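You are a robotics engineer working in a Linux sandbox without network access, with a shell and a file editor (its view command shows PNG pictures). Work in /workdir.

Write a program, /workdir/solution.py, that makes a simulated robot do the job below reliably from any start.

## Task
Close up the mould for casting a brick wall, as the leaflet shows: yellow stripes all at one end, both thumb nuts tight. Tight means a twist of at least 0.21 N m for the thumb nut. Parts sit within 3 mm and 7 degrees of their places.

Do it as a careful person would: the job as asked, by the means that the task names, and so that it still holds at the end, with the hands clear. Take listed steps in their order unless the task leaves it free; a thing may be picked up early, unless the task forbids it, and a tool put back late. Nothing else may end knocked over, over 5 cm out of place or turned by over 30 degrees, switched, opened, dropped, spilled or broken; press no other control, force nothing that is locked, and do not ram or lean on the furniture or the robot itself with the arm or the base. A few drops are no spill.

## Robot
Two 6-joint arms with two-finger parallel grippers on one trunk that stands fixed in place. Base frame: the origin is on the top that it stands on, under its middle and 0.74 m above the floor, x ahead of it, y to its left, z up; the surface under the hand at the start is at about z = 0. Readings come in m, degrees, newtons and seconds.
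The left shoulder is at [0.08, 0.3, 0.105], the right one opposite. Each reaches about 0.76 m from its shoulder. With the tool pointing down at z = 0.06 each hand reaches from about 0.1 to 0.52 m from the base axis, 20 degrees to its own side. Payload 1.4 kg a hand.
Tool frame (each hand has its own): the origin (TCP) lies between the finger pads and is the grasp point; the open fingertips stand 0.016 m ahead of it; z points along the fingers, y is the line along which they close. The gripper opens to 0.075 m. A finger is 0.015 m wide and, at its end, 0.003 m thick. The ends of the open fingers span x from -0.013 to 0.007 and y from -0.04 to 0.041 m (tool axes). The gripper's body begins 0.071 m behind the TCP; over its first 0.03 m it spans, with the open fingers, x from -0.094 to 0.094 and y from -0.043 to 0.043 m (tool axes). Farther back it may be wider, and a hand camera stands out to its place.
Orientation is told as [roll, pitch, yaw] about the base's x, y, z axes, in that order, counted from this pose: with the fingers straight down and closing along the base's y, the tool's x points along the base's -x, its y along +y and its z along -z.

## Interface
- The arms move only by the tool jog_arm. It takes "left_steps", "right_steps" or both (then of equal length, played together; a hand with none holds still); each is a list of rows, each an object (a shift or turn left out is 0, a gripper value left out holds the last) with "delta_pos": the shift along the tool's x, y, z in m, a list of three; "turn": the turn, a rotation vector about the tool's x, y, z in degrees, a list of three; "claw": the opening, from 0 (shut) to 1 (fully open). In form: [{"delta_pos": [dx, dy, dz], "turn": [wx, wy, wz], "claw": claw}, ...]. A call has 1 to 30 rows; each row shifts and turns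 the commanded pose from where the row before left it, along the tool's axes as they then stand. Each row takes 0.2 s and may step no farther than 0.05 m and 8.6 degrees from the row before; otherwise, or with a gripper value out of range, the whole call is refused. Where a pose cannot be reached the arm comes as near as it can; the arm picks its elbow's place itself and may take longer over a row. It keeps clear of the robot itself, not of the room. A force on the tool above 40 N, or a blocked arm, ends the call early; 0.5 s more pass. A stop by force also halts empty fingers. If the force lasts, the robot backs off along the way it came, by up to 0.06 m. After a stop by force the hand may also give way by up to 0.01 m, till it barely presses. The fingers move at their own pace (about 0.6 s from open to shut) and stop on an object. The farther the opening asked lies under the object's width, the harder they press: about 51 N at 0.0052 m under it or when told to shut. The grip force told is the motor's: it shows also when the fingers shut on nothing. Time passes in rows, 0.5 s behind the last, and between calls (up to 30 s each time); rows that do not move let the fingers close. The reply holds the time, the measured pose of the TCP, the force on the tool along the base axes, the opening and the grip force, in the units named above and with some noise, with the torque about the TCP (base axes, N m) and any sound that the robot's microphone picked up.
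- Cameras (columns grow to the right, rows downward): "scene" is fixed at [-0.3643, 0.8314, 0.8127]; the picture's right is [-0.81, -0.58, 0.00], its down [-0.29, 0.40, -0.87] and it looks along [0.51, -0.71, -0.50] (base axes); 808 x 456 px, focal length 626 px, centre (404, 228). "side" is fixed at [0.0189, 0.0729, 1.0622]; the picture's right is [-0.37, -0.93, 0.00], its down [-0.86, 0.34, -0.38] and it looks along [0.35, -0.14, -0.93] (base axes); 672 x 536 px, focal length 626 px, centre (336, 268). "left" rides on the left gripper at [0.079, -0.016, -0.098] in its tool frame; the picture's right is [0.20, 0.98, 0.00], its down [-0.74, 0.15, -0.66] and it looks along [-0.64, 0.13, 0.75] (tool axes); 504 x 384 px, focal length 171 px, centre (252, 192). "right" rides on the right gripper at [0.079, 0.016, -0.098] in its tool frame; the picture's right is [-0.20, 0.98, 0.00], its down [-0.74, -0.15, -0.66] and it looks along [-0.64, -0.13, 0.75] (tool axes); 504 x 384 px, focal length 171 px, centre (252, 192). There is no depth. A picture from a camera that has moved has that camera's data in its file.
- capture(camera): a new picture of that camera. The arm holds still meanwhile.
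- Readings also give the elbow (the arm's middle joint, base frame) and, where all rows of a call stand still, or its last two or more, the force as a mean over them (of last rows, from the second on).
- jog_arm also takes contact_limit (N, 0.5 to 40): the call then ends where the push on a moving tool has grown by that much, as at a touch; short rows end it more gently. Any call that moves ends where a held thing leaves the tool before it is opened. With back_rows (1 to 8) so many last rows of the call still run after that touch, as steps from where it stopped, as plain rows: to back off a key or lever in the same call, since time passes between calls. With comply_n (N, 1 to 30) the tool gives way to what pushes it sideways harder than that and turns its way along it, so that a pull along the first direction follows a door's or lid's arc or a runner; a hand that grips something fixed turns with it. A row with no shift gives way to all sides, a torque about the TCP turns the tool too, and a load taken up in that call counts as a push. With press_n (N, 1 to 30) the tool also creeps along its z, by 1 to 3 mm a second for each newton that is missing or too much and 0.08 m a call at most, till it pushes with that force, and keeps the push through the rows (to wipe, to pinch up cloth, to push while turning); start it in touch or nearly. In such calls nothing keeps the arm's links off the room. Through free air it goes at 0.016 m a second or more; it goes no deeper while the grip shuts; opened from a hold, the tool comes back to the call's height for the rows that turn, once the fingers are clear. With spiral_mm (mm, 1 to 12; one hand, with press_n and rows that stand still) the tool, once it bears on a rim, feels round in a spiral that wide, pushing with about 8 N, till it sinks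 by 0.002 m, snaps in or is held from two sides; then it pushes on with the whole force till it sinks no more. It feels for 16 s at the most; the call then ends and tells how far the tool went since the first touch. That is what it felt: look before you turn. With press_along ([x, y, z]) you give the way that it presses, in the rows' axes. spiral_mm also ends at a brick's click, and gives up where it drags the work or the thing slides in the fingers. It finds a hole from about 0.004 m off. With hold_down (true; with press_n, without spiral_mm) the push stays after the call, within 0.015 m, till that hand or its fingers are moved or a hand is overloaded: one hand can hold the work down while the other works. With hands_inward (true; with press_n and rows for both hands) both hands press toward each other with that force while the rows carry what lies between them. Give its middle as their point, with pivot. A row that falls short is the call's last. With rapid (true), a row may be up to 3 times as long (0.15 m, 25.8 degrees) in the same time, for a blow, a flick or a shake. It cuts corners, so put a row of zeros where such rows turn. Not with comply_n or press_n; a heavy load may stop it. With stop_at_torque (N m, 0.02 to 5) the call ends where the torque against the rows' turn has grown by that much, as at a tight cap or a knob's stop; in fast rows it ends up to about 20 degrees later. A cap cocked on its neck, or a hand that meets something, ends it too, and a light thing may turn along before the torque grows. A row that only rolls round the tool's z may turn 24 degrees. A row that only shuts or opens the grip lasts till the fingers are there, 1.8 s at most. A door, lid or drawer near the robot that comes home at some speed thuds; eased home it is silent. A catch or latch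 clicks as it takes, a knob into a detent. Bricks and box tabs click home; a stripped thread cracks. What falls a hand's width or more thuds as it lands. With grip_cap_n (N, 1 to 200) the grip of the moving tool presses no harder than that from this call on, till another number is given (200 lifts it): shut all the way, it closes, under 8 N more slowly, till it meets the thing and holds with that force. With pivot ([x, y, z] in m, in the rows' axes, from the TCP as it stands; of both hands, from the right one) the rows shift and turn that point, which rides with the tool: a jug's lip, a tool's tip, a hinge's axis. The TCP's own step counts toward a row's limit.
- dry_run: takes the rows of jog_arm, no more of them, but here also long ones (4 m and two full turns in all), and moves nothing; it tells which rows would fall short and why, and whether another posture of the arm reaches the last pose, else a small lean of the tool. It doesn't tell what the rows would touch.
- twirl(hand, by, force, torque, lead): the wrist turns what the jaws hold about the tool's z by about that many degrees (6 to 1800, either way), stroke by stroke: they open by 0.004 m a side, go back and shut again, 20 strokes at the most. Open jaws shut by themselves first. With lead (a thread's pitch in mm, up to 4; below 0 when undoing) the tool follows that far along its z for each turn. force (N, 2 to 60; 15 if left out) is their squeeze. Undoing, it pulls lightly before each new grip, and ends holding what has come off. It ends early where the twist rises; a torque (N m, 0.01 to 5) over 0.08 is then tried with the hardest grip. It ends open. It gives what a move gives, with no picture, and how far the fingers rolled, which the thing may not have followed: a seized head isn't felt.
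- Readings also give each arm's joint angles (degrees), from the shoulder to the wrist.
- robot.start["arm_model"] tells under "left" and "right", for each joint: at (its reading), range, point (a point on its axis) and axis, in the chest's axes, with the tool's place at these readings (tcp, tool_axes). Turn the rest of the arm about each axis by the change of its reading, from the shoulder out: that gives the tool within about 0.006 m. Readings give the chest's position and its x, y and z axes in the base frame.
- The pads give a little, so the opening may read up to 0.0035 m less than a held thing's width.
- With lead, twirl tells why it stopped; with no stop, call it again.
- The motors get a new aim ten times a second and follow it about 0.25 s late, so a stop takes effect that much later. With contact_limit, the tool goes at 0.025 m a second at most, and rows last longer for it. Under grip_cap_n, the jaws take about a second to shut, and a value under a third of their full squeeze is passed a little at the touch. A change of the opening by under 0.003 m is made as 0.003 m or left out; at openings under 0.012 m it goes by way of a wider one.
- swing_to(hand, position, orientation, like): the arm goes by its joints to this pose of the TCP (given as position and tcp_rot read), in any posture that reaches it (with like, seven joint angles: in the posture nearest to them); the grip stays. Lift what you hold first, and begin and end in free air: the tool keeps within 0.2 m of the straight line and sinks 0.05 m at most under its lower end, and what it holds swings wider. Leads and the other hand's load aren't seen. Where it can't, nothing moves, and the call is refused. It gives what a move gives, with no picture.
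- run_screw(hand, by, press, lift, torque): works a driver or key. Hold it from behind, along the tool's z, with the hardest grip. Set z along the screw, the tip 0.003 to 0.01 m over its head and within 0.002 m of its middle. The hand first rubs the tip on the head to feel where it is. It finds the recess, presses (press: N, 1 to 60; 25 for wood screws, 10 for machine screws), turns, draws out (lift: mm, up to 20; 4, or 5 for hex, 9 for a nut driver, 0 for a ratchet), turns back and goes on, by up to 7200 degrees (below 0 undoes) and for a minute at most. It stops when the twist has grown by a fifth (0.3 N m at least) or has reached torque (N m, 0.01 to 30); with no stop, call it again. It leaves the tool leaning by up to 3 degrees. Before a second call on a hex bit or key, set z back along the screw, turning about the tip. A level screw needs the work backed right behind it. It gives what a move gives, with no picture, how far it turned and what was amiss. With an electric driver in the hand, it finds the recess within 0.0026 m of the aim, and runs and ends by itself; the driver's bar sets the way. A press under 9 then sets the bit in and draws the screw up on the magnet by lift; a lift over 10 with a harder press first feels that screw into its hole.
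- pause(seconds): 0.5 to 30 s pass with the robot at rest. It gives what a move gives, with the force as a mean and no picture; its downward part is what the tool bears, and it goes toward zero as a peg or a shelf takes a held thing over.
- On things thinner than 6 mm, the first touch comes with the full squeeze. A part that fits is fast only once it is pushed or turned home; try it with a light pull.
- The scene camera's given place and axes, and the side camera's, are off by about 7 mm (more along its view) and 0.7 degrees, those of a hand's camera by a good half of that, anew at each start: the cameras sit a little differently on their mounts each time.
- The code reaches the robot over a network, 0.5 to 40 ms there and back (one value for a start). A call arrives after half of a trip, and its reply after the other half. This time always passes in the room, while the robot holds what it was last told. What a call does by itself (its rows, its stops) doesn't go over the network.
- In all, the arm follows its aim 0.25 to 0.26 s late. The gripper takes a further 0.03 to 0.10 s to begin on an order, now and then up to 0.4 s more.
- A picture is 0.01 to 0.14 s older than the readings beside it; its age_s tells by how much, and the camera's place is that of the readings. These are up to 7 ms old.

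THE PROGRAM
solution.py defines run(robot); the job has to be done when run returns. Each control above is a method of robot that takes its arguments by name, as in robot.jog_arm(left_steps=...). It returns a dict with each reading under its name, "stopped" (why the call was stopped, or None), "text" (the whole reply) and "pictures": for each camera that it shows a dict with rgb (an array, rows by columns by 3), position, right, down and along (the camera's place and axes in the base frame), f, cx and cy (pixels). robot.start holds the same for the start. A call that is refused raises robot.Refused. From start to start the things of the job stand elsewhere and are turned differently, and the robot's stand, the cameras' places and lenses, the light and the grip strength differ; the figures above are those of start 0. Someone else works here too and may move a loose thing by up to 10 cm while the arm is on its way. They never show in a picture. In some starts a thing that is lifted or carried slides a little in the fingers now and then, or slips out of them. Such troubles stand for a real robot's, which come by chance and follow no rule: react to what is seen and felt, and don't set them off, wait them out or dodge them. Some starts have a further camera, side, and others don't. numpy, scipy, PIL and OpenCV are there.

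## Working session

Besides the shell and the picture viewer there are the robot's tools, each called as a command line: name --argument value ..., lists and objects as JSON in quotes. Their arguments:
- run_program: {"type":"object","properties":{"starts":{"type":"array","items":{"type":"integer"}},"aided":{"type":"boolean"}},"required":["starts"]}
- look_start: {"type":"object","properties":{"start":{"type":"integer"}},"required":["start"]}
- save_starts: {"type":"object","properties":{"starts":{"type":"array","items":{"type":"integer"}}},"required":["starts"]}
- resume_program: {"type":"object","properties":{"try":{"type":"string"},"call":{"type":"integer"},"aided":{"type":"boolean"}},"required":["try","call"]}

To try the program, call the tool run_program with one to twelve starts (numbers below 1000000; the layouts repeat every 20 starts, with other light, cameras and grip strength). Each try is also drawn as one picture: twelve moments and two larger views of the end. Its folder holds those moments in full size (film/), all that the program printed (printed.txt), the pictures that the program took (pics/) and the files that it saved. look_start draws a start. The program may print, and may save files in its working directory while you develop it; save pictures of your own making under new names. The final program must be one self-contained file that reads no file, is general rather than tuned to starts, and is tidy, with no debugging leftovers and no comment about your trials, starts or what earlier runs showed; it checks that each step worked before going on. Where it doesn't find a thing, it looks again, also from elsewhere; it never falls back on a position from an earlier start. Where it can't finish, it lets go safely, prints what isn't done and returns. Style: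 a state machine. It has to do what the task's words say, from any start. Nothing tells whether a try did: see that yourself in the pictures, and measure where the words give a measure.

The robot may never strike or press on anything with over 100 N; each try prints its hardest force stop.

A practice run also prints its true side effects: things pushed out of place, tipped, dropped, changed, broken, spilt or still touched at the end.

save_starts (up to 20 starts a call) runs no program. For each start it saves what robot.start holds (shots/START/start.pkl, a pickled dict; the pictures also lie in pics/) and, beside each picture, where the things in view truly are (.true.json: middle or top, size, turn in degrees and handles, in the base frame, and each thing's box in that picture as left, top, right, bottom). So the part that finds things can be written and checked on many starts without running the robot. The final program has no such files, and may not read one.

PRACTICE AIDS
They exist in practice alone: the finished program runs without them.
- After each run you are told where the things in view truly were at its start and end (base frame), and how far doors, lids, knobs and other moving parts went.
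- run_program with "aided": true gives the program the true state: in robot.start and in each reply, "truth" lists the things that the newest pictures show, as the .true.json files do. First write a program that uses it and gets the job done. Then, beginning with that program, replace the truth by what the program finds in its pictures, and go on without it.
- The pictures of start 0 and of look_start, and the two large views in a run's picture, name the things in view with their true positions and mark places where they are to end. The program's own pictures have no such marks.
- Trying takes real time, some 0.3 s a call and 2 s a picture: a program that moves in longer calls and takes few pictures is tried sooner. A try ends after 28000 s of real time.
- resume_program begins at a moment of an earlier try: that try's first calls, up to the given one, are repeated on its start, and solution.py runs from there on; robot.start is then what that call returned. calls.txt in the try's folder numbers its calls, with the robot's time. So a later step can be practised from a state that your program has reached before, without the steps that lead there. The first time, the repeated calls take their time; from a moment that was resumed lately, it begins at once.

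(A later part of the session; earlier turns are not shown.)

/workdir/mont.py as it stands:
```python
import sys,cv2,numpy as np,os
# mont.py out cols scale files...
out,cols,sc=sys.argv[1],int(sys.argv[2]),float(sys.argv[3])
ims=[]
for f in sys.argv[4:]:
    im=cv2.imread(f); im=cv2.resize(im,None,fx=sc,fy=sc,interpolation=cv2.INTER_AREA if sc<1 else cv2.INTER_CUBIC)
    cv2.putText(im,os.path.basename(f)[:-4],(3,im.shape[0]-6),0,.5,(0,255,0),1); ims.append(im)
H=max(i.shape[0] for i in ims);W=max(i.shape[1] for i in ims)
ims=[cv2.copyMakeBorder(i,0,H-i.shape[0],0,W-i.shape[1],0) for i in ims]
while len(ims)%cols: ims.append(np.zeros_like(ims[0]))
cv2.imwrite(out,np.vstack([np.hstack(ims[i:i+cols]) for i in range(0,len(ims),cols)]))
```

```bash
cd /workdir && cat src/g_grasps.py src/b_shapes.py
```

```text
from f_finding import *


# ---------------------------------------------------------------------------
# Choosing how to hold a part, so that it can be both taken and put down.
# ---------------------------------------------------------------------------

TIP_CORNERS = np.array([[x, 0, FINGERTIP] for x in FINGER[0, 1:3]])
TIP_COUNT = int((FINGER_BEADS[:, 2] > -0.015).sum())
TIP_FLOOR = 1.5 * MM
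TAKING_GAP, LEAVING_GAP, BACK_OFF = 7 * MM, 3.5 * MM, 0.042
WRIST_GIVE = 15 * DEG
# How far from a long part's middle it is held: to seat it, and merely to get it out of a tight place.
MIDDLE_GRASPS, END_GRASPS = (0, 0.02, 0.04), (0.07, 0.085, 0.1)


@dataclass
class Grasp:
    """The tool's pose in the part's frame, and the part's width between the fingers."""
    pose: np.ndarray
    width: float
    cost: float

    def opening(self, gap):
        return min(self.width + 2 * gap, FULL_OPENING)


def grasps_of(kind, tilt=0.0):
    """The grasps for a part that lies at this tilt, and for all its poses from there to upright."""
    large = kind.large
    covered = min(kind.size[2] - kind.grip, 0.014)
    azimuths = {np.pi: (0, np.pi / 2), 2 * np.pi: (0, np.pi)}.get(kind.period, (0,))
    leans = np.arange(-180, 181, 7.5) * DEG
    leans = leans[np.abs(leans) < (40 * DEG if large else tilt + 55 * DEG)]
    reaches = np.array(MIDDLE_GRASPS + END_GRASPS)
    reaches = reaches[reaches <= large * (kind.size[0] / 2 - 0.01)]
    grasps = []
    for azimuth, lean, along in itertools.product(azimuths, leans, np.union1d(-reaches, reaches)):
        pose = flat(along, 0, azimuth, kind.grip + covered / 2) @ turn(1, lean) @ POINT_DOWN
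        pose = pose @ shift(MM, 0, covered / 2 - FINGERTIP)
        pose[2, 3] += max(kind.grip - 3 * MM * (kind.grip > 0.01) - carry(pose, TIP_CORNERS)[:, 2].min(), 0)
        grasps.append(Grasp(pose, np.ptp(kind.corners @ pose[:3, 1]), (lean / 0.5) ** 2 + (along / 0.03) ** 2))
    if abs(np.cos(tilt)) < 0.2:
        for spin, side in itertools.product(np.arange(0, kind.period + 1e-3, 7.5 * DEG), (-np.pi / 2, np.pi / 2)):
            by_the_ends = shift(*kind.middle) @ turn(2, spin) @ turn(0, side) @ POINT_DOWN
            grasps.append(Grasp(by_the_ends @ shift(MM, 0, 6 * MM - FINGERTIP), kind.size[2], 12.0))
    return grasps


def alike(kind, pose):
    """The poses in which the thing looks just as it does in this one."""
    poses = pose @ turn(2, np.arange(0, 2 * np.pi - 1e-6, kind.period or 10 * DEG))
    if kind.two_ended and pose[2, 2] < 0.7:
        poses = np.concatenate([poses, end_over_end(kind, poses)])
    return poses


def above_floor(tools, opening, floor):
    """The tool poses, raised where the open fingertips would come too near the floor."""
    low = carry(tools, TIP_CORNERS)[..., 2].min(-1) - np.abs(tools[..., 2, 1]) * (opening / 2 + FINGER[0, 3])
    return shift(z=np.maximum(floor + TIP_FLOOR - low, 0)) @ tools


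def backed_off(tools, distance=BACK_OFF):
    return shift(*np.moveaxis(unit(UP - tools[..., :3, 2]) * distance, -1, 0)) @ tools


def given_way(tools):
    """The tool poses while pressing down: the soft wrist lets a leaning hand sink flatter."""
    return tools @ turn(1, WRIST_GIVE * tools[..., 2, 0])


def stance_costs(arm, stops, opening, obstacles):
    """How awkward it is for the hand to pass through each column of tool poses; inf where it cannot."""
    joints = arm.joints_at(stops)
    room = arm.room(joints).min(0)
    costs = np.full(len(room), np.inf)
    able = (room > 2.5 * DEG) & (np.abs(stops[0, :, 2, 1]) < 0.55) & (stops[0, :, 2, 2] < -0.3)
    if able.any():
        joints = joints[:, able]
        balls = arm.beads(joints, opening)
        tips = np.r_[:TIP_COUNT, len(FINGER_BEADS):len(FINGER_BEADS) + TIP_COUNT]
        at_tips = clearance(balls[..., tips, :] + [0, 0, 4 * MM, 0], obstacles, 6 * MM).min(0)
        elsewhere = arm_clearance(arm, joints, np.delete(balls, tips, -2), obstacles, 0.025).min(0)
        cost = (3 * (1 - at_tips / (6 * MM)) ** 2 + 4 * (1 - elsewhere / 0.025) ** 4
                + np.maximum(1 - room[able] / (15 * DEG), 0) ** 2 + 0.2 * (joints[0, :, 5] / 2) ** 2)
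        costs[able] = np.where((at_tips > 1.5 * MM) & (elsewhere > 3 * MM), cost, np.inf)
    return costs


def best_stances(arm, grasps, thing, obstacles, gap, rise=None, shallow=False):
    """For each grasp the least cost of holding the thing where it is, and the tool's pose for that.

    With a rise the hand also has to come straight down from that height, and to press.
    If shallow, the fingertips reach only just below the thing's middle.
    """
    openings = np.round([grasp.opening(gap) for grasp in grasps], 4)
    tools = alike(thing.kind, thing.pose)[:, None] @ np.array([grasp.pose for grasp in grasps])
    floor = thing.foot[2]
    tools = above_floor(tools, openings, floor + shallow * min(thing.middle[2] - floor - 2 * MM, 6 * MM))
    costs, slant = np.full(tools.shape[:2], np.inf), np.abs(tools[..., 2, 1])
    for opening in np.unique(openings):
        chosen = (slant < slant.min(0) + 0.08) & (openings == opening)
        stops = [backed_off(tools[chosen], distance) for distance in (0, BACK_OFF / 2, BACK_OFF)]
        if rise:
            stops += [shift(z=height) @ tools[chosen] for height in (rise / 2, rise)] + [given_way(tools[chosen])]
        costs[chosen] = in_batches(lambda some: stance_costs(arm, some.swapaxes(0, 1), opening, obstacles),
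                                   np.stack(stops, 1), 60)
    costs += 10 * slant ** 2
    best = costs.argmin(0), np.arange(len(grasps))
    return costs[best], tools[best]
from a_geometry import *


# ---------------------------------------------------------------------------
# Shapes of the parts. Sizes are given in mm from the middle of a part's foot;
# the yellow stripe lies at the -x end.
# ---------------------------------------------------------------------------

def oblong(length, width, z, x=0, y=0):
    corners = np.array([[1, 1, 0], [-1, 1, 0], [-1, -1, 0], [1, -1, 0]]) * [length / 2, width / 2, 0]
    return (corners + [x, y, z]) * MM


def circle(diameter, z, x=0, y=0, sides=24):
    angle = np.arange(sides) * 2 * np.pi / sides
    return (np.stack([np.cos(angle), np.sin(angle), 0 * angle], -1) * diameter / 2 + [x, y, z]) * MM


class Solid:
    """A convex solid between two level outlines."""

    def __init__(self, low, high, rims=(True, True)):
        self.low, self.high, self.rims = low, high, rims
        self.corners = np.vstack([low, high])
        self.round = len(low) > 4
        self.sides = unit(np.cross(np.roll(low, -1, 0) - low, high - low))
        self.normals = np.vstack([self.sides, -UP, UP])
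        self.offsets = (self.normals * np.vstack([low, low[0], high[0]])).sum(1)
        self.middle = (self.corners.max(0) + self.corners.min(0)) / 2
        self.half = (self.corners.max(0) - self.corners.min(0)) / 2

    def edges(self):
        """Each edge's ends, the normals beside it, and whether it shows only as an outline."""
        for i, side in enumerate(self.sides):
            yield self.low[i], self.high[i], side, self.sides[i - 1], self.round
            for ring, cap, sharp in zip((self.low, self.high), (-UP, UP), self.rims):
                if sharp:
                    yield ring[i], ring[(i + 1) % len(ring)], side, cap, False

    def hides(self, eye, points, margin=0.0):
        """Whether the solid, grown by the margin, stands between the eye and each point."""
        start = self.normals @ eye - self.offsets - margin
        rate = (points - eye) @ self.normals.T
        crossing = -start / np.where(np.abs(rate) < 1e-12, 1e-12, rate)
        enter = np.where(rate < 0, crossing, 0).max(-1)
        leave = np.where(rate >= 0, crossing, 1).min(-1)
        return enter < np.minimum(leave, 1)


def block(length, width, bottom, top, x=0, y=0, **more):
    return Solid(oblong(length, width, bottom, x, y), oblong(length, width, top, x, y), **more)


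def drum(lower, upper, bottom, top, x=0, y=0, **more):
    return Solid(circle(lower, bottom, x, y), circle(upper, top, x, y), **more)


@dataclass(eq=False)
class Kind:
    """One kind of part.

    lines are holes and marks in upward faces, period is the turn after which
    it looks the same (0 if round), and grip is the fingertips' height on it.
    """
    name: str
    colour: str
    count: int
    solids: list
    lines: list = field(default_factory=list)
    period: float = 2 * np.pi
    grip: float = 0.0
    stripe: float = 0.0
    rest: float = 0.0
    screens: list = None
    topples: bool = False
    upends: bool = False
    soft: bool = False
    two_ended: bool = False

    def __post_init__(self):
        self.screens = self.screens or self.solids
        self.corners = np.vstack([solid.corners for solid in self.solids])
        self.size = np.ptp(self.corners, axis=0)
        self.middle = UP * self.size[2] / 2
        self.radius = norm(self.corners - self.middle).max()
        self.large = bool(self.radius > 0.05)
        self.top_heavy = bool(np.ptp(self.corners[self.corners[:, 2] == 0, 1]) < 0.4 * self.size[2])
        edges = [edge for solid in self.solids for edge in solid.edges()]
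        edges += [(a, b, UP, UP, False) for line in self.lines for a, b in zip(line, np.roll(line, -1, 0))]
        rows = []
        for a, b, one, other, outline_only in edges:
            stops = spaced(a, b, 3 * MM if self.large else 1.5 * MM)
            rows += [np.r_[point, unit(b - a), one, other, outline_only] for point in (stops[1:] + stops[:-1]) / 2]
        self.edges = np.array(rows)


def core(name, colour, count, outline, period):
    body = Solid(outline(0, 0), outline(0, 22), rims=(True, False))
    return Kind(name, colour, count, [body, Solid(outline(0, 22), outline(4, 25))],
                period=period, grip=12 * MM, topples=True)


STUDS = (-96, 96)
WINDOWS, DOORWAY, VENT_HOLE = ((-36, 4), (20, 4)), (-8, -3), (43, 6)
GATE, AIR_HOLES = (-58, 0), ((60, -14), (60, 14))


def core_holes(z):
    return [oblong(17.2, 17.2, z, *WINDOWS[0]), oblong(17.2, 17.2, z, *WINDOWS[1]),
            oblong(17.2, 29.2, z, *DOORWAY), circle(14.2, z, *VENT_HOLE)]


BASE = Kind("base", "steel", 1, [block(236, 84, 0, 12)] + [drum(8, 8, 12, 80, x, rims=(False, False)) for x in STUDS],
            [oblong(8, 80, 12, -112)], stripe=-112 * MM)
LOWER = Kind("lower mould half", "pink", 1, [block(150, 56, 0, 18)], [oblong(132, 42, 18)] + core_holes(12),
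             grip=5 * MM, stripe=-70 * MM, soft=True,
             screens=[block(150, 56, 0, 12)] + [block(150, 7, 12, 18, 0, y) for y in (-24.5, 24.5)]
             + [block(9, 56, 12, 18, x) for x in (-70.5, 70.5)])
UPPER = Kind("upper mould half", "blue", 1, [block(150, 56, 0, 16)],
             core_holes(16) + [circle(5.6, 16, *at) for at in (GATE, *AIR_HOLES)],
             grip=4 * MM, stripe=-70.5 * MM, soft=True)
PLATE = Kind("clamp plate", "wood", 1, [block(224, 54, 0, 10)],
             [circle(9.2, 10, x) for x in STUDS] + [circle(10.4, 10, *GATE)]
             + [circle(8.6, 10, *at) for at in AIR_HOLES],
             grip=2 * MM, stripe=-108 * MM, rest=10 * MM)
WINDOW = core("window core", "white", 2, lambda less, z: oblong(16 - less, 16 - less, z), np.pi / 2)
DOOR = core("door core", "green", 1, lambda less, z: oblong(16 - less, 28 - less, z), np.pi)
VENT = core("vent core", "orange", 1, lambda less, z: circle(13 - less, z), 0)
COLLAR = Kind("collar", "black", 2, [drum(22, 22, 0, 10)], [circle(9.2, 10)], period=0, grip=2 * MM,
              topples=True, two_ended=True)
NUT = Kind("thumb nut", "brass", 2, [drum(29.5, 29.5, 4, 15), drum(16, 16, 0, 4, rims=(True, False))],
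           [circle(8.2, 15)], period=0, grip=2.5 * MM, topples=True, upends=True)
RISER = Kind("air riser", "mint", 2, [drum(12, 12, 9.5, 38), drum(7.4, 7.4, 0, 9.5, rims=(True, False))],
             [circle(6.6, 38)], period=0, grip=21 * MM, topples=True, upends=True)
CUP = Kind("pouring cup", "red", 1,
           [drum(28, 28, 23, 36, rims=(False, True)), drum(14, 28, 9.5, 23, rims=(False, False)),
            drum(9, 9, 0, 9.5, rims=(True, False))], [circle(25, 36)],
           period=0, grip=22 * MM, topples=True, upends=True)
RACK = Kind("rack", "wood", 1, [block(139, 32, 0, 14)], period=np.pi)
RESTS = Kind("plate rests", "wood", 1, [block(14, 76, 0, 10, x) for x in (-80, 80)] + [block(146, 8, 0, 4)])
LEAFLET = Kind("leaflet", "paper", 1, [Solid(oblong(2, 420, 0), oblong(2, 420, 262, 145))])
KINDS = (BASE, LOWER, UPPER, PLATE, WINDOW, DOOR, VENT, COLLAR, NUT, RISER, CUP)


@dataclass(eq=False)
class Thing:
    """A part and its pose; askew if it is not known to rest flat on something."""
    kind: Kind
    pose: np.ndarray
    askew: bool = field(default=False, kw_only=True)

    @property
    def middle(self):
        return self.pose[:3, :3] @ self.kind.middle + self.pose[:3, 3]

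    @property
    def corners(self):
        return carry(self.pose, self.kind.corners)

    @property
    def foot(self):
        """The point under its middle at the height of its lowest corner."""
        return np.r_[self.middle[:2], self.corners[:, 2].min()]


@dataclass(eq=False)
class Hold(Thing):
    """A thing in the tool's frame: as last seen, as it was gripped, and how the fingers squash it."""
    gripped: np.ndarray
    squash: np.ndarray
    width: float


# ---------------------------------------------------------------------------
# Shapes of the robot and of the room, for keeping clear of them.
# ---------------------------------------------------------------------------

# Slices through a finger: z, back edge, front edge and thickness in the tool's frame.
FINGER = np.array([[16, -5, 6, 3], [0, -15, 7, 8], [-20, -29, 9, 13], [-40, -46, 11, 20],
                   [-58, -94, 12, 26], [-71, -94, 12, 26]]) * MM


def beads(start, end, radius, gap=1.0):
    """Balls along a line, as rows of x, y, z and radius."""
    centres = spaced(start, end, radius * gap)
    return np.c_[centres, np.full(len(centres), radius)]


def finger_beads():
    rows, z = [], FINGERTIP - 1.5 * MM
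    while z > FINGER[-1, 0]:
        back, front, thickness = (np.interp(-z, -FINGER[:, 0], FINGER[:, k]) for k in (1, 2, 3))
        radius = thickness / 2
        rows.append(beads([back + radius * 0.8, radius, z], [front - radius * 0.8, radius, z], radius, 1.8))
        z -= max(radius * 1.3, 3 * MM)
    return np.vstack(rows)


FINGER_BEADS = finger_beads()
HAND_BEADS = np.vstack([beads([-0.078, y, -0.088], [-0.006, y, -0.088], 0.019) for y in (-0.03, 0, 0.03)]
                       + [beads([-0.044, 0, -0.11], [-0.044, 0, -0.17], 0.035),
                          beads([0, 0, -0.125], [0.07, 0, -0.125], 0.016)])
LINK_BEADS = {1: beads([0, 0, 0.14], [0, 0, UPPER_ARM - 0.05], 0.04),
              2: np.vstack([beads([0, -0.043, 0], [0, 0.043, 0], 0.059),
                            beads([-0.055, 0, 0.02], [0, 0, FOREARM], 0.038)]),
              3: np.vstack([beads([0, 0, 0], [0, 0, WRIST], 0.038), beads([-0.068, 0, WRIST], [0, 0, WRIST], 0.042)])}


def hand_beads(side, opening):
    fingers = FINGER_BEADS + [0, opening / 2, 0, 0]
    camera = [0.088, 0.016 if side == "right" else -0.016, -0.107, 0.022]
    return np.vstack([fingers, fingers * [1, -1, 1, 1], HAND_BEADS, camera])


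def part_beads(kind):
    rows = []
    for solid in kind.solids:
        radius = solid.half.min()
        room = np.maximum(solid.half - radius * (1 if solid.round else 0.8), 0)
        axes = [spaced(-reach, reach, radius * 1.2) for reach in room]
        centres = np.stack(np.meshgrid(*axes), -1).reshape(-1, 3)
        if solid.round:
            centres[:, :2] = unit(centres[:, :2]) * np.minimum(norm(centres[:, :2]), room[0])[:, None]
        rows.append(np.c_[centres + solid.middle, np.full(len(centres), radius)])
    return np.vstack(rows)


def moved_beads(pose, balls):
    centres = carry(pose, balls[..., :3])
    return np.concatenate([centres, np.broadcast_to(balls[..., 3:], centres.shape[:-1] + (1,))], -1)


def hand_screens(opening):
    """What the hand hides from its own camera, as solids in the tool's frame."""
    solids = [block(110, 112, -200, -69, -42)]
    for sign in (-1, 1):
        slices = [oblong(front - back, thickness, z, (front + back) / 2, sign * (opening / MM + thickness) / 2)
                  for z, back, front, thickness in FINGER[:5] / MM + [0, 0, 0, 1]]
        slices.append(slices[-1] - UP * 0.013)
        solids += [Solid(low, high) for high, low in zip(slices, slices[1:])]
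    return solids


@dataclass(eq=False)
class Obstacle:
    """A box whose upright edges are rounded; half is its half size without the rounding."""
    pose: np.ndarray
    half: np.ndarray
    rounding: float = 0.0

    def distance(self, points):
        outside = np.abs((points - self.pose[:3, 3]) @ self.pose[:3, :3]) - self.half
        across = norm(np.maximum(outside[..., :2], 0)) - self.rounding
        return np.hypot(np.maximum(across, 0), np.maximum(outside[..., 2], 0))


def box(low, high, pose=np.eye(4)):
    low, high = np.array(low), np.array(high)
    return Obstacle(pose @ shift(*(low + high) / 2), (high - low) / 2)


def column(x, y, bottom, top, radius, pose=np.eye(4)):
    return Obstacle(pose @ shift(x, y, (bottom + top) / 2), UP * (top - bottom) / 2, radius)


def obstacles_of(thing):
    if thing.kind is LEAFLET:
        return [box([-0.003, -0.213, 0], [0.03, 0.213, 0.303], thing.pose @ LEAFLET_LEAN)]
    return [Obstacle(thing.pose @ shift(*solid.middle), solid.half * (UP if solid.round else 1),
                     solid.half[0] * solid.round) for solid in thing.kind.screens]


# The pole between the arms leans back from its foot.
POLE = shift(z=0.08) @ turn(1, -17.7 * DEG)
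STAND_BEADS = np.vstack(
    [beads([0, 0, 0], [0, 0, 0.08], 0.045), moved_beads(POLE, beads([0, 0, 0], [0, 0, 0.5], 0.028))]
    + [beads([x, y, 0], [x, y, 0.2], 0.055) for x, y, _ in SHOULDER.values()]
    + [beads([x, y - 0.07, -0.02], [x, y + 0.07, -0.02], 0.042, 0.5) for x, y, _ in SHOULDER.values()])


def robot_stand(stand, foot_width, foot_height):
    obstacles = [column(0, 0, 0, 0.05, 0.052, stand), column(0, 0, 0, 0.12, 0.04, stand),
                 column(0, 0, 0, 0.8, 0.028, stand @ POLE)]
    for x, y, _ in SHOULDER.values():
        obstacles += [box([x - foot_width / 2, y - 0.104, 0], [x + foot_width / 2, y + 0.104, foot_height], stand),
                      column(x, y, 0, 0.14, 0.055, stand)]
    return obstacles


# What the robot itself keeps its hands out of, going by its own readings.
GUARDED_STAND = robot_stand(np.eye(4), 0.08, 0.055)
UPPER_ARM_BEADS = beads([0, 0, 0], [0, 0, UPPER_ARM], 0.042, 0.5)
UPPER_ARM_SHAPE = [column(-0.005, 0, -0.04, UPPER_ARM, 0.036)]


# The world's origin is the near left crossing of the grid on the brown work mat.
GRID = 0.05
GRID_SPAN = np.array([[0, -12], [6, 0]]) * GRID
ANY_SPAN = np.array([[-9, -9], [9, 9]])
MAT_SPAN = np.array([[-0.015, -0.625], [0.315, 0.015]])
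WORK_SPAN = np.array([[-0.28, -0.65], [0.40, 0.08]])
SIDE_SPAN = np.array([[-0.28, 0.06], [0.0, 0.5]])
LEAFLET_PLACE, LEAFLET_LEAN = shift(0.3, -0.3), turn(1, 29 * DEG)
ROOM = [box([-1, -0.9, -1], [1, -0.665, 1]),
        box([0.1, 0.065, 0], [0.3, 0.6, 0.055]),
        box([0, 0.07, 0], [0.11, 0.6, 0.085]),
        box([0, 0.07, 0], [0.03, 0.7, 0.3], shift(0.31) @ LEAFLET_LEAN)]
ANY_LEAFLET = box([0, -0.6, 0], [0.1, 0.0, 0.3], shift(0.26) @ LEAFLET_LEAN)
ANY_PART, ANY_LOOSE_PART = (box([-0.3, -0.7, 0], [0.45, 0.6, height]) for height in (0.082, 0.03))
```

```bash
cd /workdir && cat src/f_finding.py
```

```text
from e_planning import *


# ---------------------------------------------------------------------------
# Finding the parts: colour says roughly where, edges say exactly.
# ---------------------------------------------------------------------------

# Ranges of redness, blueness, lightness and lightness over the surroundings.
ANY = (-9, 9)
COLOURS = {"steel": ((-0.25, -0.03), (0.09, 0.27), (-0.4, 9), ANY),
           "pink": ((0.17, 0.7), (0.02, 0.35), (-1.0, 9), ANY),
           "blue": ((-9, -0.15), (0.23, 9), ANY, ANY),
           "wood": ((-0.02, 0.3), (-0.6, -0.11), (-0.15, 9), ANY),
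           "yellow": ((-0.1, 0.2), (-9, -0.45), (-0.25, 9), ANY),
           "white": ((-0.22, 0.0), (0.02, 0.22), (0.15, 9), (0.1, 9)),
           "green": ((-9, -0.25), (-9, -0.1), ANY, ANY),
           "orange": ((0.33, 1.0), (-9, -0.33), ANY, ANY),
           "black": ((-0.15, 0.35), (-0.14, 0.25), (-9, -0.35), (-9, -0.25)),
           "brass": ((0.0, 0.42), (-9, -0.6), (-9, 0.1), ANY),
           "mint": ((-0.45, -0.17), (-0.17, 0.2), ANY, ANY),
           "red": ((0.7, 9), (-0.4, 9), ANY, ANY),
           "paper": ((-0.2, 0.05), (0.0, 0.25), (0.2, 9), ANY)}
ON_TABLE = np.array([0.01, 0.01, 1e-5, 1e-4, 1e-4, 0.3])
ANYHOW = np.array([0.005, 0.005, 0.005, 0.15, 0.15, 0.15])
FIT_SCALES = (2.5, 1.5, 1.0, 0.6, 0.5)


def coloured(view, colour, pixels):
    low, high = np.array(COLOURS[colour], np.float32).T
    tints = sample(view.tints, pixels) / np.float32(1000)
    return np.clip(np.minimum(tints - low, high - tints).min(-1) / 0.06 + 0.5, 0, 1)


def unhidden(view, points, things, margin=1.0 * MM):
    """Which points are in the picture, and behind neither the hand nor one of the things."""
    mask = sample(view.free, np.round(view.project(points)[0]))
    seen = mask > 0
    screens = [(thing.pose, thing.kind.screens, margin) for thing in things
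               if (norm(thing.middle - points) < thing.kind.radius + 0.15).any()]
    if (mask == 2).any():
        screens.append((view.pose @ view.hand[0], view.hand[1], 1.2 * MM))
    for pose, solids, grown in screens:
        local = carry(inverse(pose), np.vstack([view.eye, points]))
        for solid in solids:
            seen &= ~solid.hides(local[0], local[1:], grown)
    return seen


def edges_facing(view, thing):
    """Points on the thing's edges that face the camera, and the edges' normals in the picture."""
    edges, eye = thing.kind.edges, carry(inverse(thing.pose), [view.eye])[0]
    one, other = (((eye - edges[:, :3]) * edges[:, k:k + 3]).sum(1) > 0 for k in (6, 9))
    edges = edges[np.where(edges[:, 12] > 0, one != other, one | other)]
    for solid in thing.kind.screens:
        edges = edges[~solid.hides(eye, edges[:, :3], -0.3 * MM)]
    points = carry(thing.pose, edges[:, :3])
    along = view.project(points + edges[:, 3:6] @ thing.pose[:3, :3].T * MM)[0] - view.project(points)[0]
    return points, unit(along) @ [[0, 1], [-1, 0]], norm(along)


def seen_edges(view, thing, others):
    """The edge points that the picture shows, each with its normal and its worth for a fit."""
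    points, normals, length = edges_facing(view, thing)
    seen = unhidden(view, points, [other for other in others if other is not thing])
    points, normals, length = points[seen], normals[seen], length[seen]
    pixels = view.project(points)[0]
    crowded = np.zeros(len(points), bool)
    a, b = cKDTree(pixels).query_pairs(3.0, output_type="ndarray").T
    side_by_side = (np.abs((normals[a] * normals[b]).sum(1)) > 0.9) & (norm(points[a] - points[b]) > 1.6 * MM)
    side_by_side &= np.abs(((pixels[a] - pixels[b]) * normals[a]).sum(1)) > 0.4 * norm(pixels[a] - pixels[b])
    crowded[a[side_by_side]] = crowded[b[side_by_side]] = True
    return points, normals, np.minimum(length, 1) * np.where(crowded, 0.15, 1)


def steps_across(view, pixels, normals, reach):
    """Where the colour steps along each normal, and how surely each place is an edge of that direction."""
    offsets = np.arange(-reach, reach + 0.01, 0.5)
    gx, gy = (sample(part, pixels[:, None] + offsets[:, None] * normals[:, None]) for part in view.gradient)
    nx, ny = normals.T[..., None, None]
    across, along = norm(gx * nx + gy * ny), norm(gy * nx - gx * ny)[:, 1:-1]
    before, here, after = across[:, :-2], across[:, 1:-1], across[:, 2:]
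    peak = (here >= before) & (here > after) & (here > 1.5 * along)
    places = offsets[1:-1] + 0.25 * (after - before) / np.maximum(2 * here - before - after, 1e-6)
    sure = peak * here ** 2 / (here ** 2 + 6.0 ** 2) * np.sqrt(here / (across.max(1, keepdims=True) + 1e-6))
    return np.where(peak, places, 99), sure


def fit(views, group, others, frame, doubt, scales=FIT_SCALES):
    """Move a rigid group of things onto their edges in the pictures.

    doubt says how far it may shift and turn, in the given frame.
    Returns the share of the edges that were found, and how much edge should have shown.
    """
    total, found, expected = np.zeros(6), 0, 0
    for round_, scale in enumerate(scales):
        if round_ % 3 == 0:
            sights = [(view, thing, carry(inverse(thing.pose), points), normals, worth)
                      for view in views for thing in group
                      for points, normals, worth in [seen_edges(view, thing, [*others, *group])] if len(points)]
        knowledge, pull, found, expected = np.diag(doubt ** -2), -total / doubt ** 2, 0, 0
        for view, thing, points, normals, worth in sights:
            points = carry(thing.pose, points)
            places, sure = steps_across(view, view.project(points)[0], normals, 2 * scale + 1)
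            weight = sure * soft_weight(places, scale)
            best = np.arange(len(points)), weight.argmax(1)
            slope = view.slopes(points, normals) @ frame[:3, :3]
            slope = np.c_[slope, np.cross(carry(inverse(frame), points), slope)]
            weighted = slope.T * weight[best] * worth / 0.5 ** 2
            knowledge, pull = knowledge + weighted @ slope, pull + weighted @ places[best]
            found += (np.minimum(2 * sure * soft_weight(places, 1.5), 1).max(1) * worth).sum()
            expected += worth.sum()
        step = np.linalg.solve(knowledge, pull) * (1.4 if round_ < len(scales) - 1 else 1)
        total += step
        for thing in group:
            thing.pose = frame @ motion(step) @ inverse(frame) @ thing.pose
    return found / (expected + 3), expected


def upper_points(kind):
    """Points well inside the thing's outline."""
    points = part_beads(kind)[:, :3]
    if kind.large:
        points = points[np.abs(points[:, 0]) < kind.size[0] / 2 - 0.018]
        return points[::len(points) // 40 + 1] * [1, 1, 0] + UP * kind.solids[0].high[0, 2]
    solid = kind.solids[0]
    return solid.middle + 0.65 * (solid.corners[::len(solid.low) // 4] - solid.middle)


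def evidence(views, thing, others, shifts=np.zeros((1, 3))):
    """How well edges, colour and stripe agree with the thing at its pose and at shifted ones; each from 0 to 1."""
    kind = thing.kind
    patches = [(kind.colour, upper_points(kind))]
    if kind.stripe:
        top = kind.solids[0].high[0, 2]
        patches.append(("yellow", spaced([kind.stripe, -0.02, top], [kind.stripe, 0.02, top], 0.005)))
    sums, counts = np.zeros((3, len(shifts))), np.full((3, 1), 1e-6)
    for view in views:
        points, normals, length = edges_facing(view, thing)
        seen = np.flatnonzero(unhidden(view, points, others))
        seen = seen[::len(seen) // 120 + 1]
        doubled = np.c_[normals[:, 0] ** 2 - normals[:, 1] ** 2, 2 * normals.prod(1)] * np.minimum(length, 1)[:, None]
        sums[0] += (sample(view.grain, view.project(points[seen] + shifts[:, None])[0]) * doubled[seen]).sum((1, 2))
        counts[0] += norm(doubled[seen]).sum() + 1
        for row, (colour, points) in enumerate(patches, 1):
            points = carry(thing.pose, points)
            points = points[unhidden(view, points, others)]
            sums[row] += coloured(view, colour, view.project(points + shifts[:, None])[0]).sum(1)
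            counts[row] += len(points)
    return sums / counts


def merit(agreement):
    return agreement[0] + 0.3 * agreement[1] + 0.3 * agreement[2]


def nearest_views(views, spot, others, count):
    seeing = [view for view in views if unhidden(view, spot[None], others)[0]]
    return sorted(seeing, key=lambda view: norm(view.eye - spot) ** 1.5 / np.sqrt(view.eye[2]))[:count]


def search(views, kind, poses, others, reach):
    """The thing that best explains the pictures near one of the poses, and its merit."""
    shifts, trials = square_of_shifts(reach, max(reach / 5, 1.5 * MM)), []
    for pose in poses:
        merits = merit(evidence(views[:4], Thing(kind, pose), others, shifts))
        trials.append((merits.max(), shift(*shifts[merits.argmax()]) @ pose))
    results = []
    for _, pose in sorted(trials, key=lambda trial: -trial[0])[:3]:
        thing = Thing(kind, pose)
        slide_to_edges(views, thing, others)
        results.append((merit(evidence(views, thing, others))[0] - 0.06 * (tilt_of(pose) > 0.1), thing))
    return max(results, key=lambda result: result[0])[::-1]


def slide_to_edges(views, thing, others):
    """Fit a thing that lies on the table, where it can only slide and spin."""
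    return fit(views, [thing], others, shift(*thing.middle), ON_TABLE)


def end_over_end(kind, pose):
    return pose @ about(kind.middle, turn(0, np.pi))


def tumble(views, thing, others, random):
    """The thing in the nearby pose, however tilted or raised, that best explains the pictures; and the share found."""
    kind = thing.kind
    rounds = (((20, 7, 100, 12), (9, 7, 120, 5), (4, 5, 100, 2)) if kind.large
              else ((18, 13, 10, 0), (5, 5, 600 if kind.period else 250, 120), (2.5, 5, 100, 12)))
    seeds = [shift(z=0.012) @ thing.pose]
    for reach, steps, count, spread in rounds:
        shifts, trials = cube_of_shifts(reach * MM, steps), []
        spins = random.normal(0, spread * DEG, (count, 3)) * ([1.3, 1, 0.4] if kind.large else 1)
        for seed, spin in zip(itertools.cycle(seeds), spins):
            trial = Thing(kind, seed @ about(kind.middle, motion(np.r_[0, 0, 0, spin])))
            if trial.pose[2, 2] < -0.5 and not kind.upends:
                trial.pose = end_over_end(kind, trial.pose)
            agreement = evidence(views, trial, others, shifts)
            merits = merit(agreement) + (reach > 10) * agreement[1] - (trial.foot[2] + shifts[:, 2] < -2.5 * MM)
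            trials.append((merits.max(), shift(*shifts[merits.argmax()]) @ trial.pose))
        seeds = [pose for _, pose in sorted(trials, key=lambda trial: -trial[0])[:8]]
    results = []
    for pose in seeds + [end_over_end(kind, seed) for seed in seeds if abs(seed[2, 2]) < 0.5]:
        trial = Thing(kind, pose, askew=True)
        found, _ = fit(views, [trial], others, shift(*trial.middle), ANYHOW, (4, 3, 2.5, 1.5, 1.0, 0.7, 0.6, 0.5))
        results.append((found + merit(evidence(views, trial, others))[0], trial, found))
    return max(results, key=lambda result: result[0])[1:]


def ways_to_lie(kind):
    """The poses that a thing can come to rest in with its middle over the origin; upright first."""
    turns = [np.eye(4)]
    if kind.topples:
        slope = 0.0
        if kind.period == 0:
            rims = norm(kind.corners[:, :2]), kind.corners[:, 2]
            angles = np.arange(0, 40) * DEG
            heights = [np.max(rims[0] * np.cos(a) - (rims[1] - 0.6 * kind.size[2]) * np.sin(a)) for a in angles]
            slope = angles[np.argmax(np.diff(heights) > 0)]
        turns += [turn(1, np.pi / 2 - slope)] + [turn(0, np.pi / 2)] * (kind.period == np.pi)
    if kind.upends:
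        turns.append(turn(1, np.pi))
    return [shift(*-Thing(kind, way).foot) @ way for way in turns]


def poses_near(kind, spot, yaw):
    """Poses in which a thing may rest with its foot at the spot."""
    if kind.large:
        return flat(*spot[:2], yaw + np.array([-3, -1.5, 0, 1.5, 3]) * DEG, spot[2])
    poses = []
    for way in ways_to_lie(kind):
        span = (np.pi if kind.two_ended else 2 * np.pi) if 0.1 < tilt_of(way) < 3 else kind.period
        poses += list(flat(*spot[:2], np.arange(0, span + 1e-3 * (span == 0), 15 * DEG), spot[2]) @ way)
    return poses


def floor_under(things, spots):
    """The height of the uppermost flat top at each spot."""
    floor = np.zeros(spots.shape[:-1])
    for thing in (thing for thing in things if thing.kind.large and thing.kind is not LEAFLET):
        local = carry(inverse(thing.pose), spots)[..., :2]
        for solid in (solid for solid in thing.kind.screens if not solid.round):
            over = (np.abs(local - solid.middle[:2]) < solid.half[:2]).all(-1)
            floor = np.maximum(floor, over * (thing.pose[2, 3] + solid.high[0, 2]))
    return floor


def colour_map(views, colour, spots, raised, others):
    """How much of the pictures' weight says that each spot has this colour; raised spots lie on top of the others."""
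    votes, weights = np.zeros(spots.shape[:2]), np.zeros(spots.shape[:2])
    for view in views:
        on_top, beside = (view.free * (1 - view.robot) for _ in range(2))
        for thing in others:
            for free in (beside,) if thing.kind.large else (beside, on_top):
                view.paint(free, carry(thing.pose, thing.kind.solids[0].corners), 0, 1)
        pixels, distance = view.project(spots)[0], norm(spots - view.eye)
        shown = np.where(raised, sample(on_top, pixels), sample(beside, pixels)) == 1
        weight = shown * view.eye[2] * 0.2 ** 2 / distance ** 3
        votes += weight * coloured(view, colour, pixels)
        weights += weight
    return np.float32(votes / (weights + 0.03))


def footprint_filter(length, width, x, yaw, gap, radius):
    """Weights that favour a colour on an oblong and not round it."""
    steps = np.arange(-round(radius / gap), round(radius / gap) + 1) * gap
    along = steps[:, None] * np.cos(yaw) + steps * np.sin(yaw) - x
    across = steps * np.cos(yaw) - steps[:, None] * np.sin(yaw)
    outside = np.maximum(np.abs(along) - length / 2, np.abs(across) - width / 2)
    inside, ring = outside < 0, (outside > 0.002) & (outside < 0.012)
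    return np.float32(inside / inside.sum() - 0.8 * ring / ring.sum())


def likely_places(views, kind, others, span, floor):
    """Places for the foot and yaws where the colour suggests a thing of this kind, the likeliest first."""
    gap = 3 * MM if kind.large else 2 * MM
    x, y = (np.arange(low, high, gap) for low, high in span.T)
    feet = np.stack(np.broadcast_arrays(x[:, None], y, floor or 0.0), -1)
    raised = False
    if floor is None:
        feet[..., 2] = floor_under(others, feet)
        raised = feet[..., 2] > 0
    spots = feet + UP * (kind.solids[0].high[0, 2] if kind.large or kind is WINDOW else 0.6 * kind.size[2])
    body = colour_map(views, kind.colour, spots, raised, others)
    stripe = colour_map(views, "yellow", spots, raised, others) if kind.stripe else None
    yaws = np.arange(0, kind.period, 4 * DEG) if kind.large else [0]
    length, width = kind.size[:2] if kind.large else [0.85 * kind.size[0]] * 2
    scores = []
    for yaw in yaws:
        shape = yaw, gap, kind.radius + 0.014
        scores.append(cv2.filter2D(body, -1, footprint_filter(length, width, 0, *shape), borderType=0))
        if kind.stripe:
            band = footprint_filter(0.008, width, kind.stripe, *shape)
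            scores[-1] += 0.7 * cv2.filter2D(stripe, -1, band, borderType=0)
    best, which = np.max(scores, 0), np.argmax(scores, 0)
    while best.max() > 0.06:
        at = np.unravel_index(best.argmax(), best.shape)
        foot, yaw, score = feet[at].copy(), yaws[which[at]], best[at]
        if floor is None and kind.large:
            foot[2] = floor_under(others, carry(flat(*foot[:2], yaw), upper_points(kind))).max()
        best[norm((feet - foot)[..., :2]) < 0.018] = 0
        yield foot, yaw, score


def find(views, kind, others, count, span, floor=None):
    """The likeliest things of a kind besides the others, each with its merit.

    They rest on a floor of the given height or, if none is given, on whatever lies there.
    """
    results = []
    for foot, yaw, score in itertools.islice(likely_places(views, kind, others, span, floor), count):
        close = nearest_views(views, foot + UP * kind.solids[0].high[0, 2], others, 7)
        if close:
            thing, worth = search(close, kind, poses_near(kind, foot, yaw), others, 0.0075)
            results.append((thing, worth + 0.3 * min(score, 0.5)))
    chosen = []
    for thing, worth in sorted(results, key=lambda result: -result[1]):
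        if all(norm(thing.middle - other.middle) > 0.012 for other in [*others, *(other for other, _ in chosen)]):
            chosen.append((thing, worth))
    return chosen


def find_leaflet(views):
    """The leaflet, which stands along the far edge of the mat, in a list that is empty if it is not made out."""
    outline = carry(LEAFLET_PLACE, LEAFLET.edges[::10, :3])
    views = sorted(views, key=lambda view: -unhidden(view, outline, []).sum())[:12]
    shifts, trials = square_of_shifts(0.03, 0.002) * [1, 1.6, 0], []
    for pose in LEAFLET_PLACE @ turn(2, np.arange(-5, 6) * DEG):
        edges = evidence(views, Thing(LEAFLET, pose), [], shifts)[0]
        trials.append((edges.max(), Thing(LEAFLET, shift(*shifts[edges.argmax()]) @ pose)))
    worth, leaflet = max(trials, key=lambda trial: trial[0])
    slide_to_edges(views, leaflet, [])
    return [leaflet] if worth > 0.3 else []
```

```bash
cd /workdir && cat build.py && cat dev/t264.py && ls dev/*.py && cat dev/sub.py && cat runs/054_start341/printed.txt && sed -n 185,215p runs/054_start341/calls.txt | cut -c1-160
```

```text
import sys,glob,re
parts=[]
for f in sorted(glob.glob('/workdir/src/[a-z]_*.py')):
    s=re.sub(r'^from [a-z]_\w+ import \*\n','',open(f).read(),flags=re.M)
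    if len(sys.argv)==1: s=re.sub(r'^.*# dbg\n','',s,flags=re.M)
    parts.append(s.strip('\n'))
for f in sys.argv[1:]:
    parts.append(f if '=' in f else open(f'/workdir/dev/{f}.py').read())
open('/workdir/solution.py','w').write('\n\n\n'.join(parts)+'\n')
def START(job):
    for arm in job.place.arms:
        arm.reply=job.robot.start; arm.aim=arm.reading; arm.claw=min(arm.width/FULL_OPENING,1); arm.correction=np.eye(4)
    for s in job.seats: s.bias=np.zeros(2)
    job.lose(job.place.of_kind(PLATE)[0]); job.last_seen=job.stack[0].middle+[.05,0,0]; job.seat.tries=2
    job.work(job.choose)
dev/cal1.py
dev/cal2.py
dev/cal3.py
dev/cal4.py
dev/ck.py
dev/crops.py
dev/e1.py
dev/e2.py
dev/e3.py
dev/e4.py
dev/elbow.py
dev/exp_base.py
dev/final_035.py
dev/final_040.py
dev/final_042.py
dev/final_050.py
dev/final_053.py
dev/fing.py
dev/grid.py
dev/guard.py
dev/guard2.py
dev/k.py
dev/kin.py
dev/layouts.py
dev/load.py
dev/m2.py
dev/mc.py
dev/mc2.py
dev/mc2r.py
dev/mc3.py
dev/mc4.py
dev/mock.py
dev/n.py
dev/old_square.py
dev/q.py
dev/r285.py
dev/r285b.py
dev/r285c.py
dev/r285d.py
dev/r285e.py
dev/recal.py
dev/rel.py
dev/room.py
dev/room2.py
dev/seq.py
dev/st.py
dev/stub.py
dev/sub.py
dev/t1.py
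dev/t2.py
dev/t264.py
dev/t3.py
dev/t_a.py
dev/t_cal.py
dev/t_ck.py
dev/t_find.py
dev/t_leaf.py
dev/t_mat.py
dev/t_over.py
dev/t_plan.py
dev/t_q.py
dev/t_shape.py
dev/t_slide.py
dev/tint.py
dev/tools.py
dev/top.py
dev/treseat.py
dev/tshove.py
dev/tside.py
dev/views.py
dev/why.py
dev/wrap.py
dev/x_dry.py
dev/x_nut.py
dev/x_old.py
dev/x_spiral.py
dev/x_survey.py
def sub(f,a,b,n=1):
    f='/workdir/src/'+[x for x in __import__('os').listdir('/workdir/src') if x.startswith(f+'_')][0] if len(f)==1 else f
    s=open(f).read(); assert s.count(a)>=1,(f,a); open(f,'w').write(s.replace(a,b) if n==0 else s.replace(a,b,n))
Trouble: the upper mould half may not sit in its place.
Trouble: the upper mould half has jammed.
Trouble: the upper mould half has jammed.
Trouble: the upper mould half has jammed.
Trouble: the upper mould half has jammed.
Trouble: the upper mould half has jammed.
Trouble: the upper mould half has jammed.
Trouble: the upper mould half may not sit in its place.
Trouble: the upper mould half may not sit in its place.
Trouble: the upper mould half may not sit in its place.
Trouble: the upper mould half may not sit in its place.
Not done: step 4, upper mould half not placed; step 5, clamp plate not placed; step 6, collar not placed; step 6, collar not placed; step 7, thumb nut not placed; step 7, thumb nut not placed; step 8, air riser not placed; step 8, air riser not placed; step 8, pouring cup not placed; thumb nuts not tight.
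185 319.7 s jog_arm
186 319.7 s capture
187 321.7 s jog_arm
188 325.8 s jog_arm
189 325.8 s capture
190 327.4 s jog_arm
191 327.4 s capture
192 329.0 s jog_arm
193 330.4 s jog_arm
194 331.7 s jog_arm
195 332.6 s jog_arm
196 333.7 s jog_arm
197 335.6 s jog_arm
198 335.6 s capture
199 337.7 s jog_arm
200 341.8 s jog_arm
201 346.2 s jog_arm
202 346.2 s capture
203 348.7 s jog_arm
204 348.7 s capture
205 355.2 s jog_arm
206 355.2 s capture
207 358.0 s jog_arm
208 358.0 s capture
209 373.5 s jog_arm
210 373.5 s capture
211 376.2 s jog_arm
212 376.2 s capture
213 381.4 s jog_arm
214 381.4 s capture
215 384.1 s jog_arm
```

```bash
cd /workdir && cat dev/wrap.py && cat dev/mont.py && ls runs/054_start341/pics | sed -n 1,400p | grep png | tr '\n' ' ' && ls runs/055_start341 runs/055_start341/ck | head -80 && cat dev/ck.py
```

```text
import re, pickle, time, traceback, os, sys, io, glob, builtins
np.set_printoptions(suppress=True,linewidth=200,precision=1,floatmode='fixed',sign='-')
MD=np.array([1000]*3+[1/DEG]*3)
RESUME=None; STOP=None; START=None; SHOW=0
LOG=open('log.txt','w',buffering=1) if os.path.basename(os.getcwd())!='dev' else sys.stdout
def print(*a,**k): builtins.print(*a,file=LOG,**k)
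class Spy:
    def __init__(s, robot):
        s.robot=robot; s.start=robot.start; s.Refused=robot.Refused; s.n=0; s.t=0; s.truths=[]
    def __getattr__(s,name):
        f=getattr(s.robot,name)
        def call(**k):
            prev=s.__dict__.get('last'); r=f(**k); s.n+=1
            if name!='capture': s.last=r
            if 'out of reach' in r['text'] and prev:
                sd='left' if 'left_steps' in k else 'right'; P=read_pose(prev,sd); J=[]
                for row in k[sd+'_steps']: P=P@motion(np.r_[row['delta_pos'],np.array(row['turn'])*DEG]); J.append(joints_for(sd,P)/DEG)
                print('   [reach]',s.n,[l for l in r['text'].split('\n') if 'out of reach' in l][0][50:400],np.round(J)[:,3].astype(int),np.round(J)[:,4].astype(int))
            0; s.t=r.get('time_s',s.t)
            if name=='capture':
                p=r['pictures'][k['camera']]; os.makedirs('im',exist_ok=True); p['path']=os.path.abspath(f'im/{s.n}.png')
                if r.get('truth'): s.truths.append((s.n,[{k:t.get(k) for k in('name','centre','yaw','tilt','foot_top_z')} for t in r['truth'] if t['name'] in NAMES]))
            if r.get('stopped'): print('   [stop]',s.n,name,r['stopped'])
            for l in r['text'].split('\n'):
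                if l and not l.startswith(('left_','right_','chest','time_s','stopped','left joints','right joints','the right tool went','the left tool went')) and name!='capture' and l[:12] not in s.__dict__.setdefault('odd',[]):
                    print('   [text]',s.n,l[:150])
                    if not any(w in l.lower() for w in('sound','heard','thud','click','crack')): s.odd.append(l[:12])
            return r
        return call
_vi=View.__init__
def _init(s,p,pose):
    _vi(s,p,pose); s.path=p.get('path')
    if s.path: cv2.imwrite(s.path,np.uint8(np.round(s.rgb)))
View.__init__=_init
def _get(s):
    d={k:v for k,v in s.__dict__.items() if k not in('rgb','logs','lines','gradient','grain','tints')}
    for k in('free','robot'): d[k]=cv2.imencode('.png',d[k])[1]
    return d
def _set(s,d):
    s.__dict__.update(d); s.rgb=cv2.imread(s.path)
    for k in('free','robot'): s.__dict__[k]=cv2.imdecode(d[k],0)
View.__getstate__=_get; View.__setstate__=_set
ALLK={k.name:k for k in globals().values() if isinstance(k,Kind)}
class Pk(pickle.Pickler):
    def persistent_id(s,o):
        if isinstance(o,Spy): return 'robot'
        if isinstance(o,Kind): return o.name
        if isinstance(o,type) and globals().get(o.__name__) is o and o.__name__[0].isupper() and o is not Rotation: return 'c:'+o.__name__
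        if isinstance(o,dict) and 'pictures' in o: return pickle.dumps({k:v for k,v in o.items() if k not in('pictures','truth','text')})
        if isinstance(o,dict) and 'rgb' in o and 'cx' in o: return pickle.dumps(dict(o,rgb=None))
class Up(pickle.Unpickler):
    robot=None
    def persistent_load(s,i):
        if isinstance(i,bytes): i=pickle.loads(i); return dict(i,rgb=np.zeros((384,504,3),np.uint8)) if 'rgb' in i else i
        return s.robot if i=='robot' else globals()[i[2:]] if i[:2]=='c:' else ALLK[i]
def save(o,name):
    with open(name,'wb') as f: Pk(f).dump(o)
def restore(name,robot=None):
    u=Up(open(name,'rb')); u.robot=robot; return u.load()
class Done(BaseException): pass
def checkpoint(job,state):
    os.makedirs('ck',exist_ok=True); n=job.robot.n
    save((job,state.__name__),f'ck/{n}.pkl'); print(f'[{n} {job.robot.t:.0f}s] {state.__name__}')
    if STOP and STOP(job,state.__name__): raise Done
def note(view,tag,things,*a):
    os.makedirs('nt',exist_ok=True); n=os.path.basename(view.path)[:-4]
    save((view,tag,things),f'nt/{n}.pkl'); print(' ',n,tag,*a)
def keep(views,tag,before,others,thing):
    os.makedirs('kp',exist_ok=True); save((views,tag,before,others,thing),f'kp/{os.path.basename(views[0].path)[:-4]}.pkl')
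DROP=None; NUM=int(re.search(r'start(\d+)',os.getcwd())[1]) if re.search(r'start(\d+)',os.getcwd()) else 0; RNG=np.random.default_rng(NUM)
_carry=Job.carry
def carry_(self):
    if DROP and self.seat.tries<2 and DROP(self):
        arm=self.arm; way=free_way(arm,arm.joints_at(self.aim_for(hover_height(self.seat,self.seat_pose(self.seat)))),self.place.obstacles(arm),self.place.random)
        if way is not None:
            u=RNG.random()**2*(len(way)-1); i=int(u); arm.follow([*way[:i+1],way[i]+(u-i)*(way[i+1]-way[i])])
            held,arm.held=arm.held,None; print('INJECT',held.kind.name,round(u/(len(way)-1),2),arm.pose[:3,3]*1000)
            arm.play([arm.aim]*3,arm.width+.012); arm.set_fingers(0); arm.held=held; raise Dropped('injected')
    return _carry(self)
carry_.__name__='carry'; Job.carry=carry_
NAMES={'mould clamp base':BASE,'lower mould half':LOWER,'upper mould half':UPPER,'plywood clamp plate':PLATE,'window core':WINDOW,'door core':DOOR,'round vent core':VENT,'pressure collar':COLLAR,'thumb nut':NUT,'air riser':RISER,'pouring cup':CUP}
def truth(job,thing):
    place=getattr(job,'place',job); robot=place.right.robot
    if not robot or not robot.truths: return ''
    o=np.round((-place.stand[:3,3]-[.235,.185,0])/.05)*.05*[1,1,0]+[.235,.185,0]
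    L=[t for n,T in robot.truths[-1:] for t in T if NAMES.get(t['name']) is thing.kind]
    if not L: return '-'
    t=min(L,key=lambda t:norm(t['centre']-o-thing.middle))
    return f"T{(t['centre']-o-thing.middle)*1000} {t['tilt']}"
def run(robot):
    import warnings; warnings.simplefilter("ignore"); robot=Spy(robot); t0=time.time()
    try:
        if RESUME:
            robot.n=RESUME[1]; job,name=restore(glob.glob(f'/workdir/runs/{RESUME[0]}*/ck/{RESUME[1]}.pkl')[0],robot)
        else: job,name=Job(robot),'calibrate'
        if START: START(job)
        else:
            for _ in range(3):
                try: job.work(getattr(job,name)); break
                except Exception: print(traceback.format_exc()); builtins.print('EXC',traceback.format_exc()[-80:]); name='recover'
    except Done: pass
    except Exception: print(traceback.format_exc()); builtins.print(traceback.format_exc()[-200:])
    pickle.dump(robot.truths,open('truths.pkl','wb'))
    print('END',robot.n,'calls',robot.t,'s; real',round(time.time()-t0),'MB',__import__('resource').getrusage(0).ru_maxrss//1024,'cpu',round(time.process_time()))
TOPPLE=None
_plan=Job.plan
def plan_(self):
    todo=self.__dict__.setdefault('todo',dict(TOPPLE(self)) if TOPPLE else {})
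    for part in sorted(self.loose,key=lambda p:-tilt_of(p.pose)):
        if todo.get(part.kind.name) and part.kind in [s.kind for s in self.next_seats]:
            k=part.kind; todo[k.name]-=1; way=ways_to_lie(k)[1 if part.pose[2,2]>.9 else 2]
            pose=part.pose; part.pose=turn(0,np.pi); P=Planner(self.place,part); part.pose=pose
            taking=P.stances(part.pose); best=None
            for pose in P.free_poses(25):
                mv=P.link(taking,P.stances(flat(*pose[:2,3],RNG.uniform(0,7))@way),31*DEG)
                if best is None or mv.cost<best.cost: best=mv
            if np.isfinite(best.cost):
                best.spot=best.leaving@inverse(best.grasp.pose); best.spot[2,3]-=Thing(k,best.spot).foot[2]
                print('TOPPLE',k.name,round(best.cost),round(tilt_of(best.spot)/DEG)); self.move,self.arm=best,best.arm; self.seat.tries=0
                return self.approach
    return _plan(self)
plan_.__name__='plan'; Job.plan=plan_cat: dev/mont.py: No such file or directory
```

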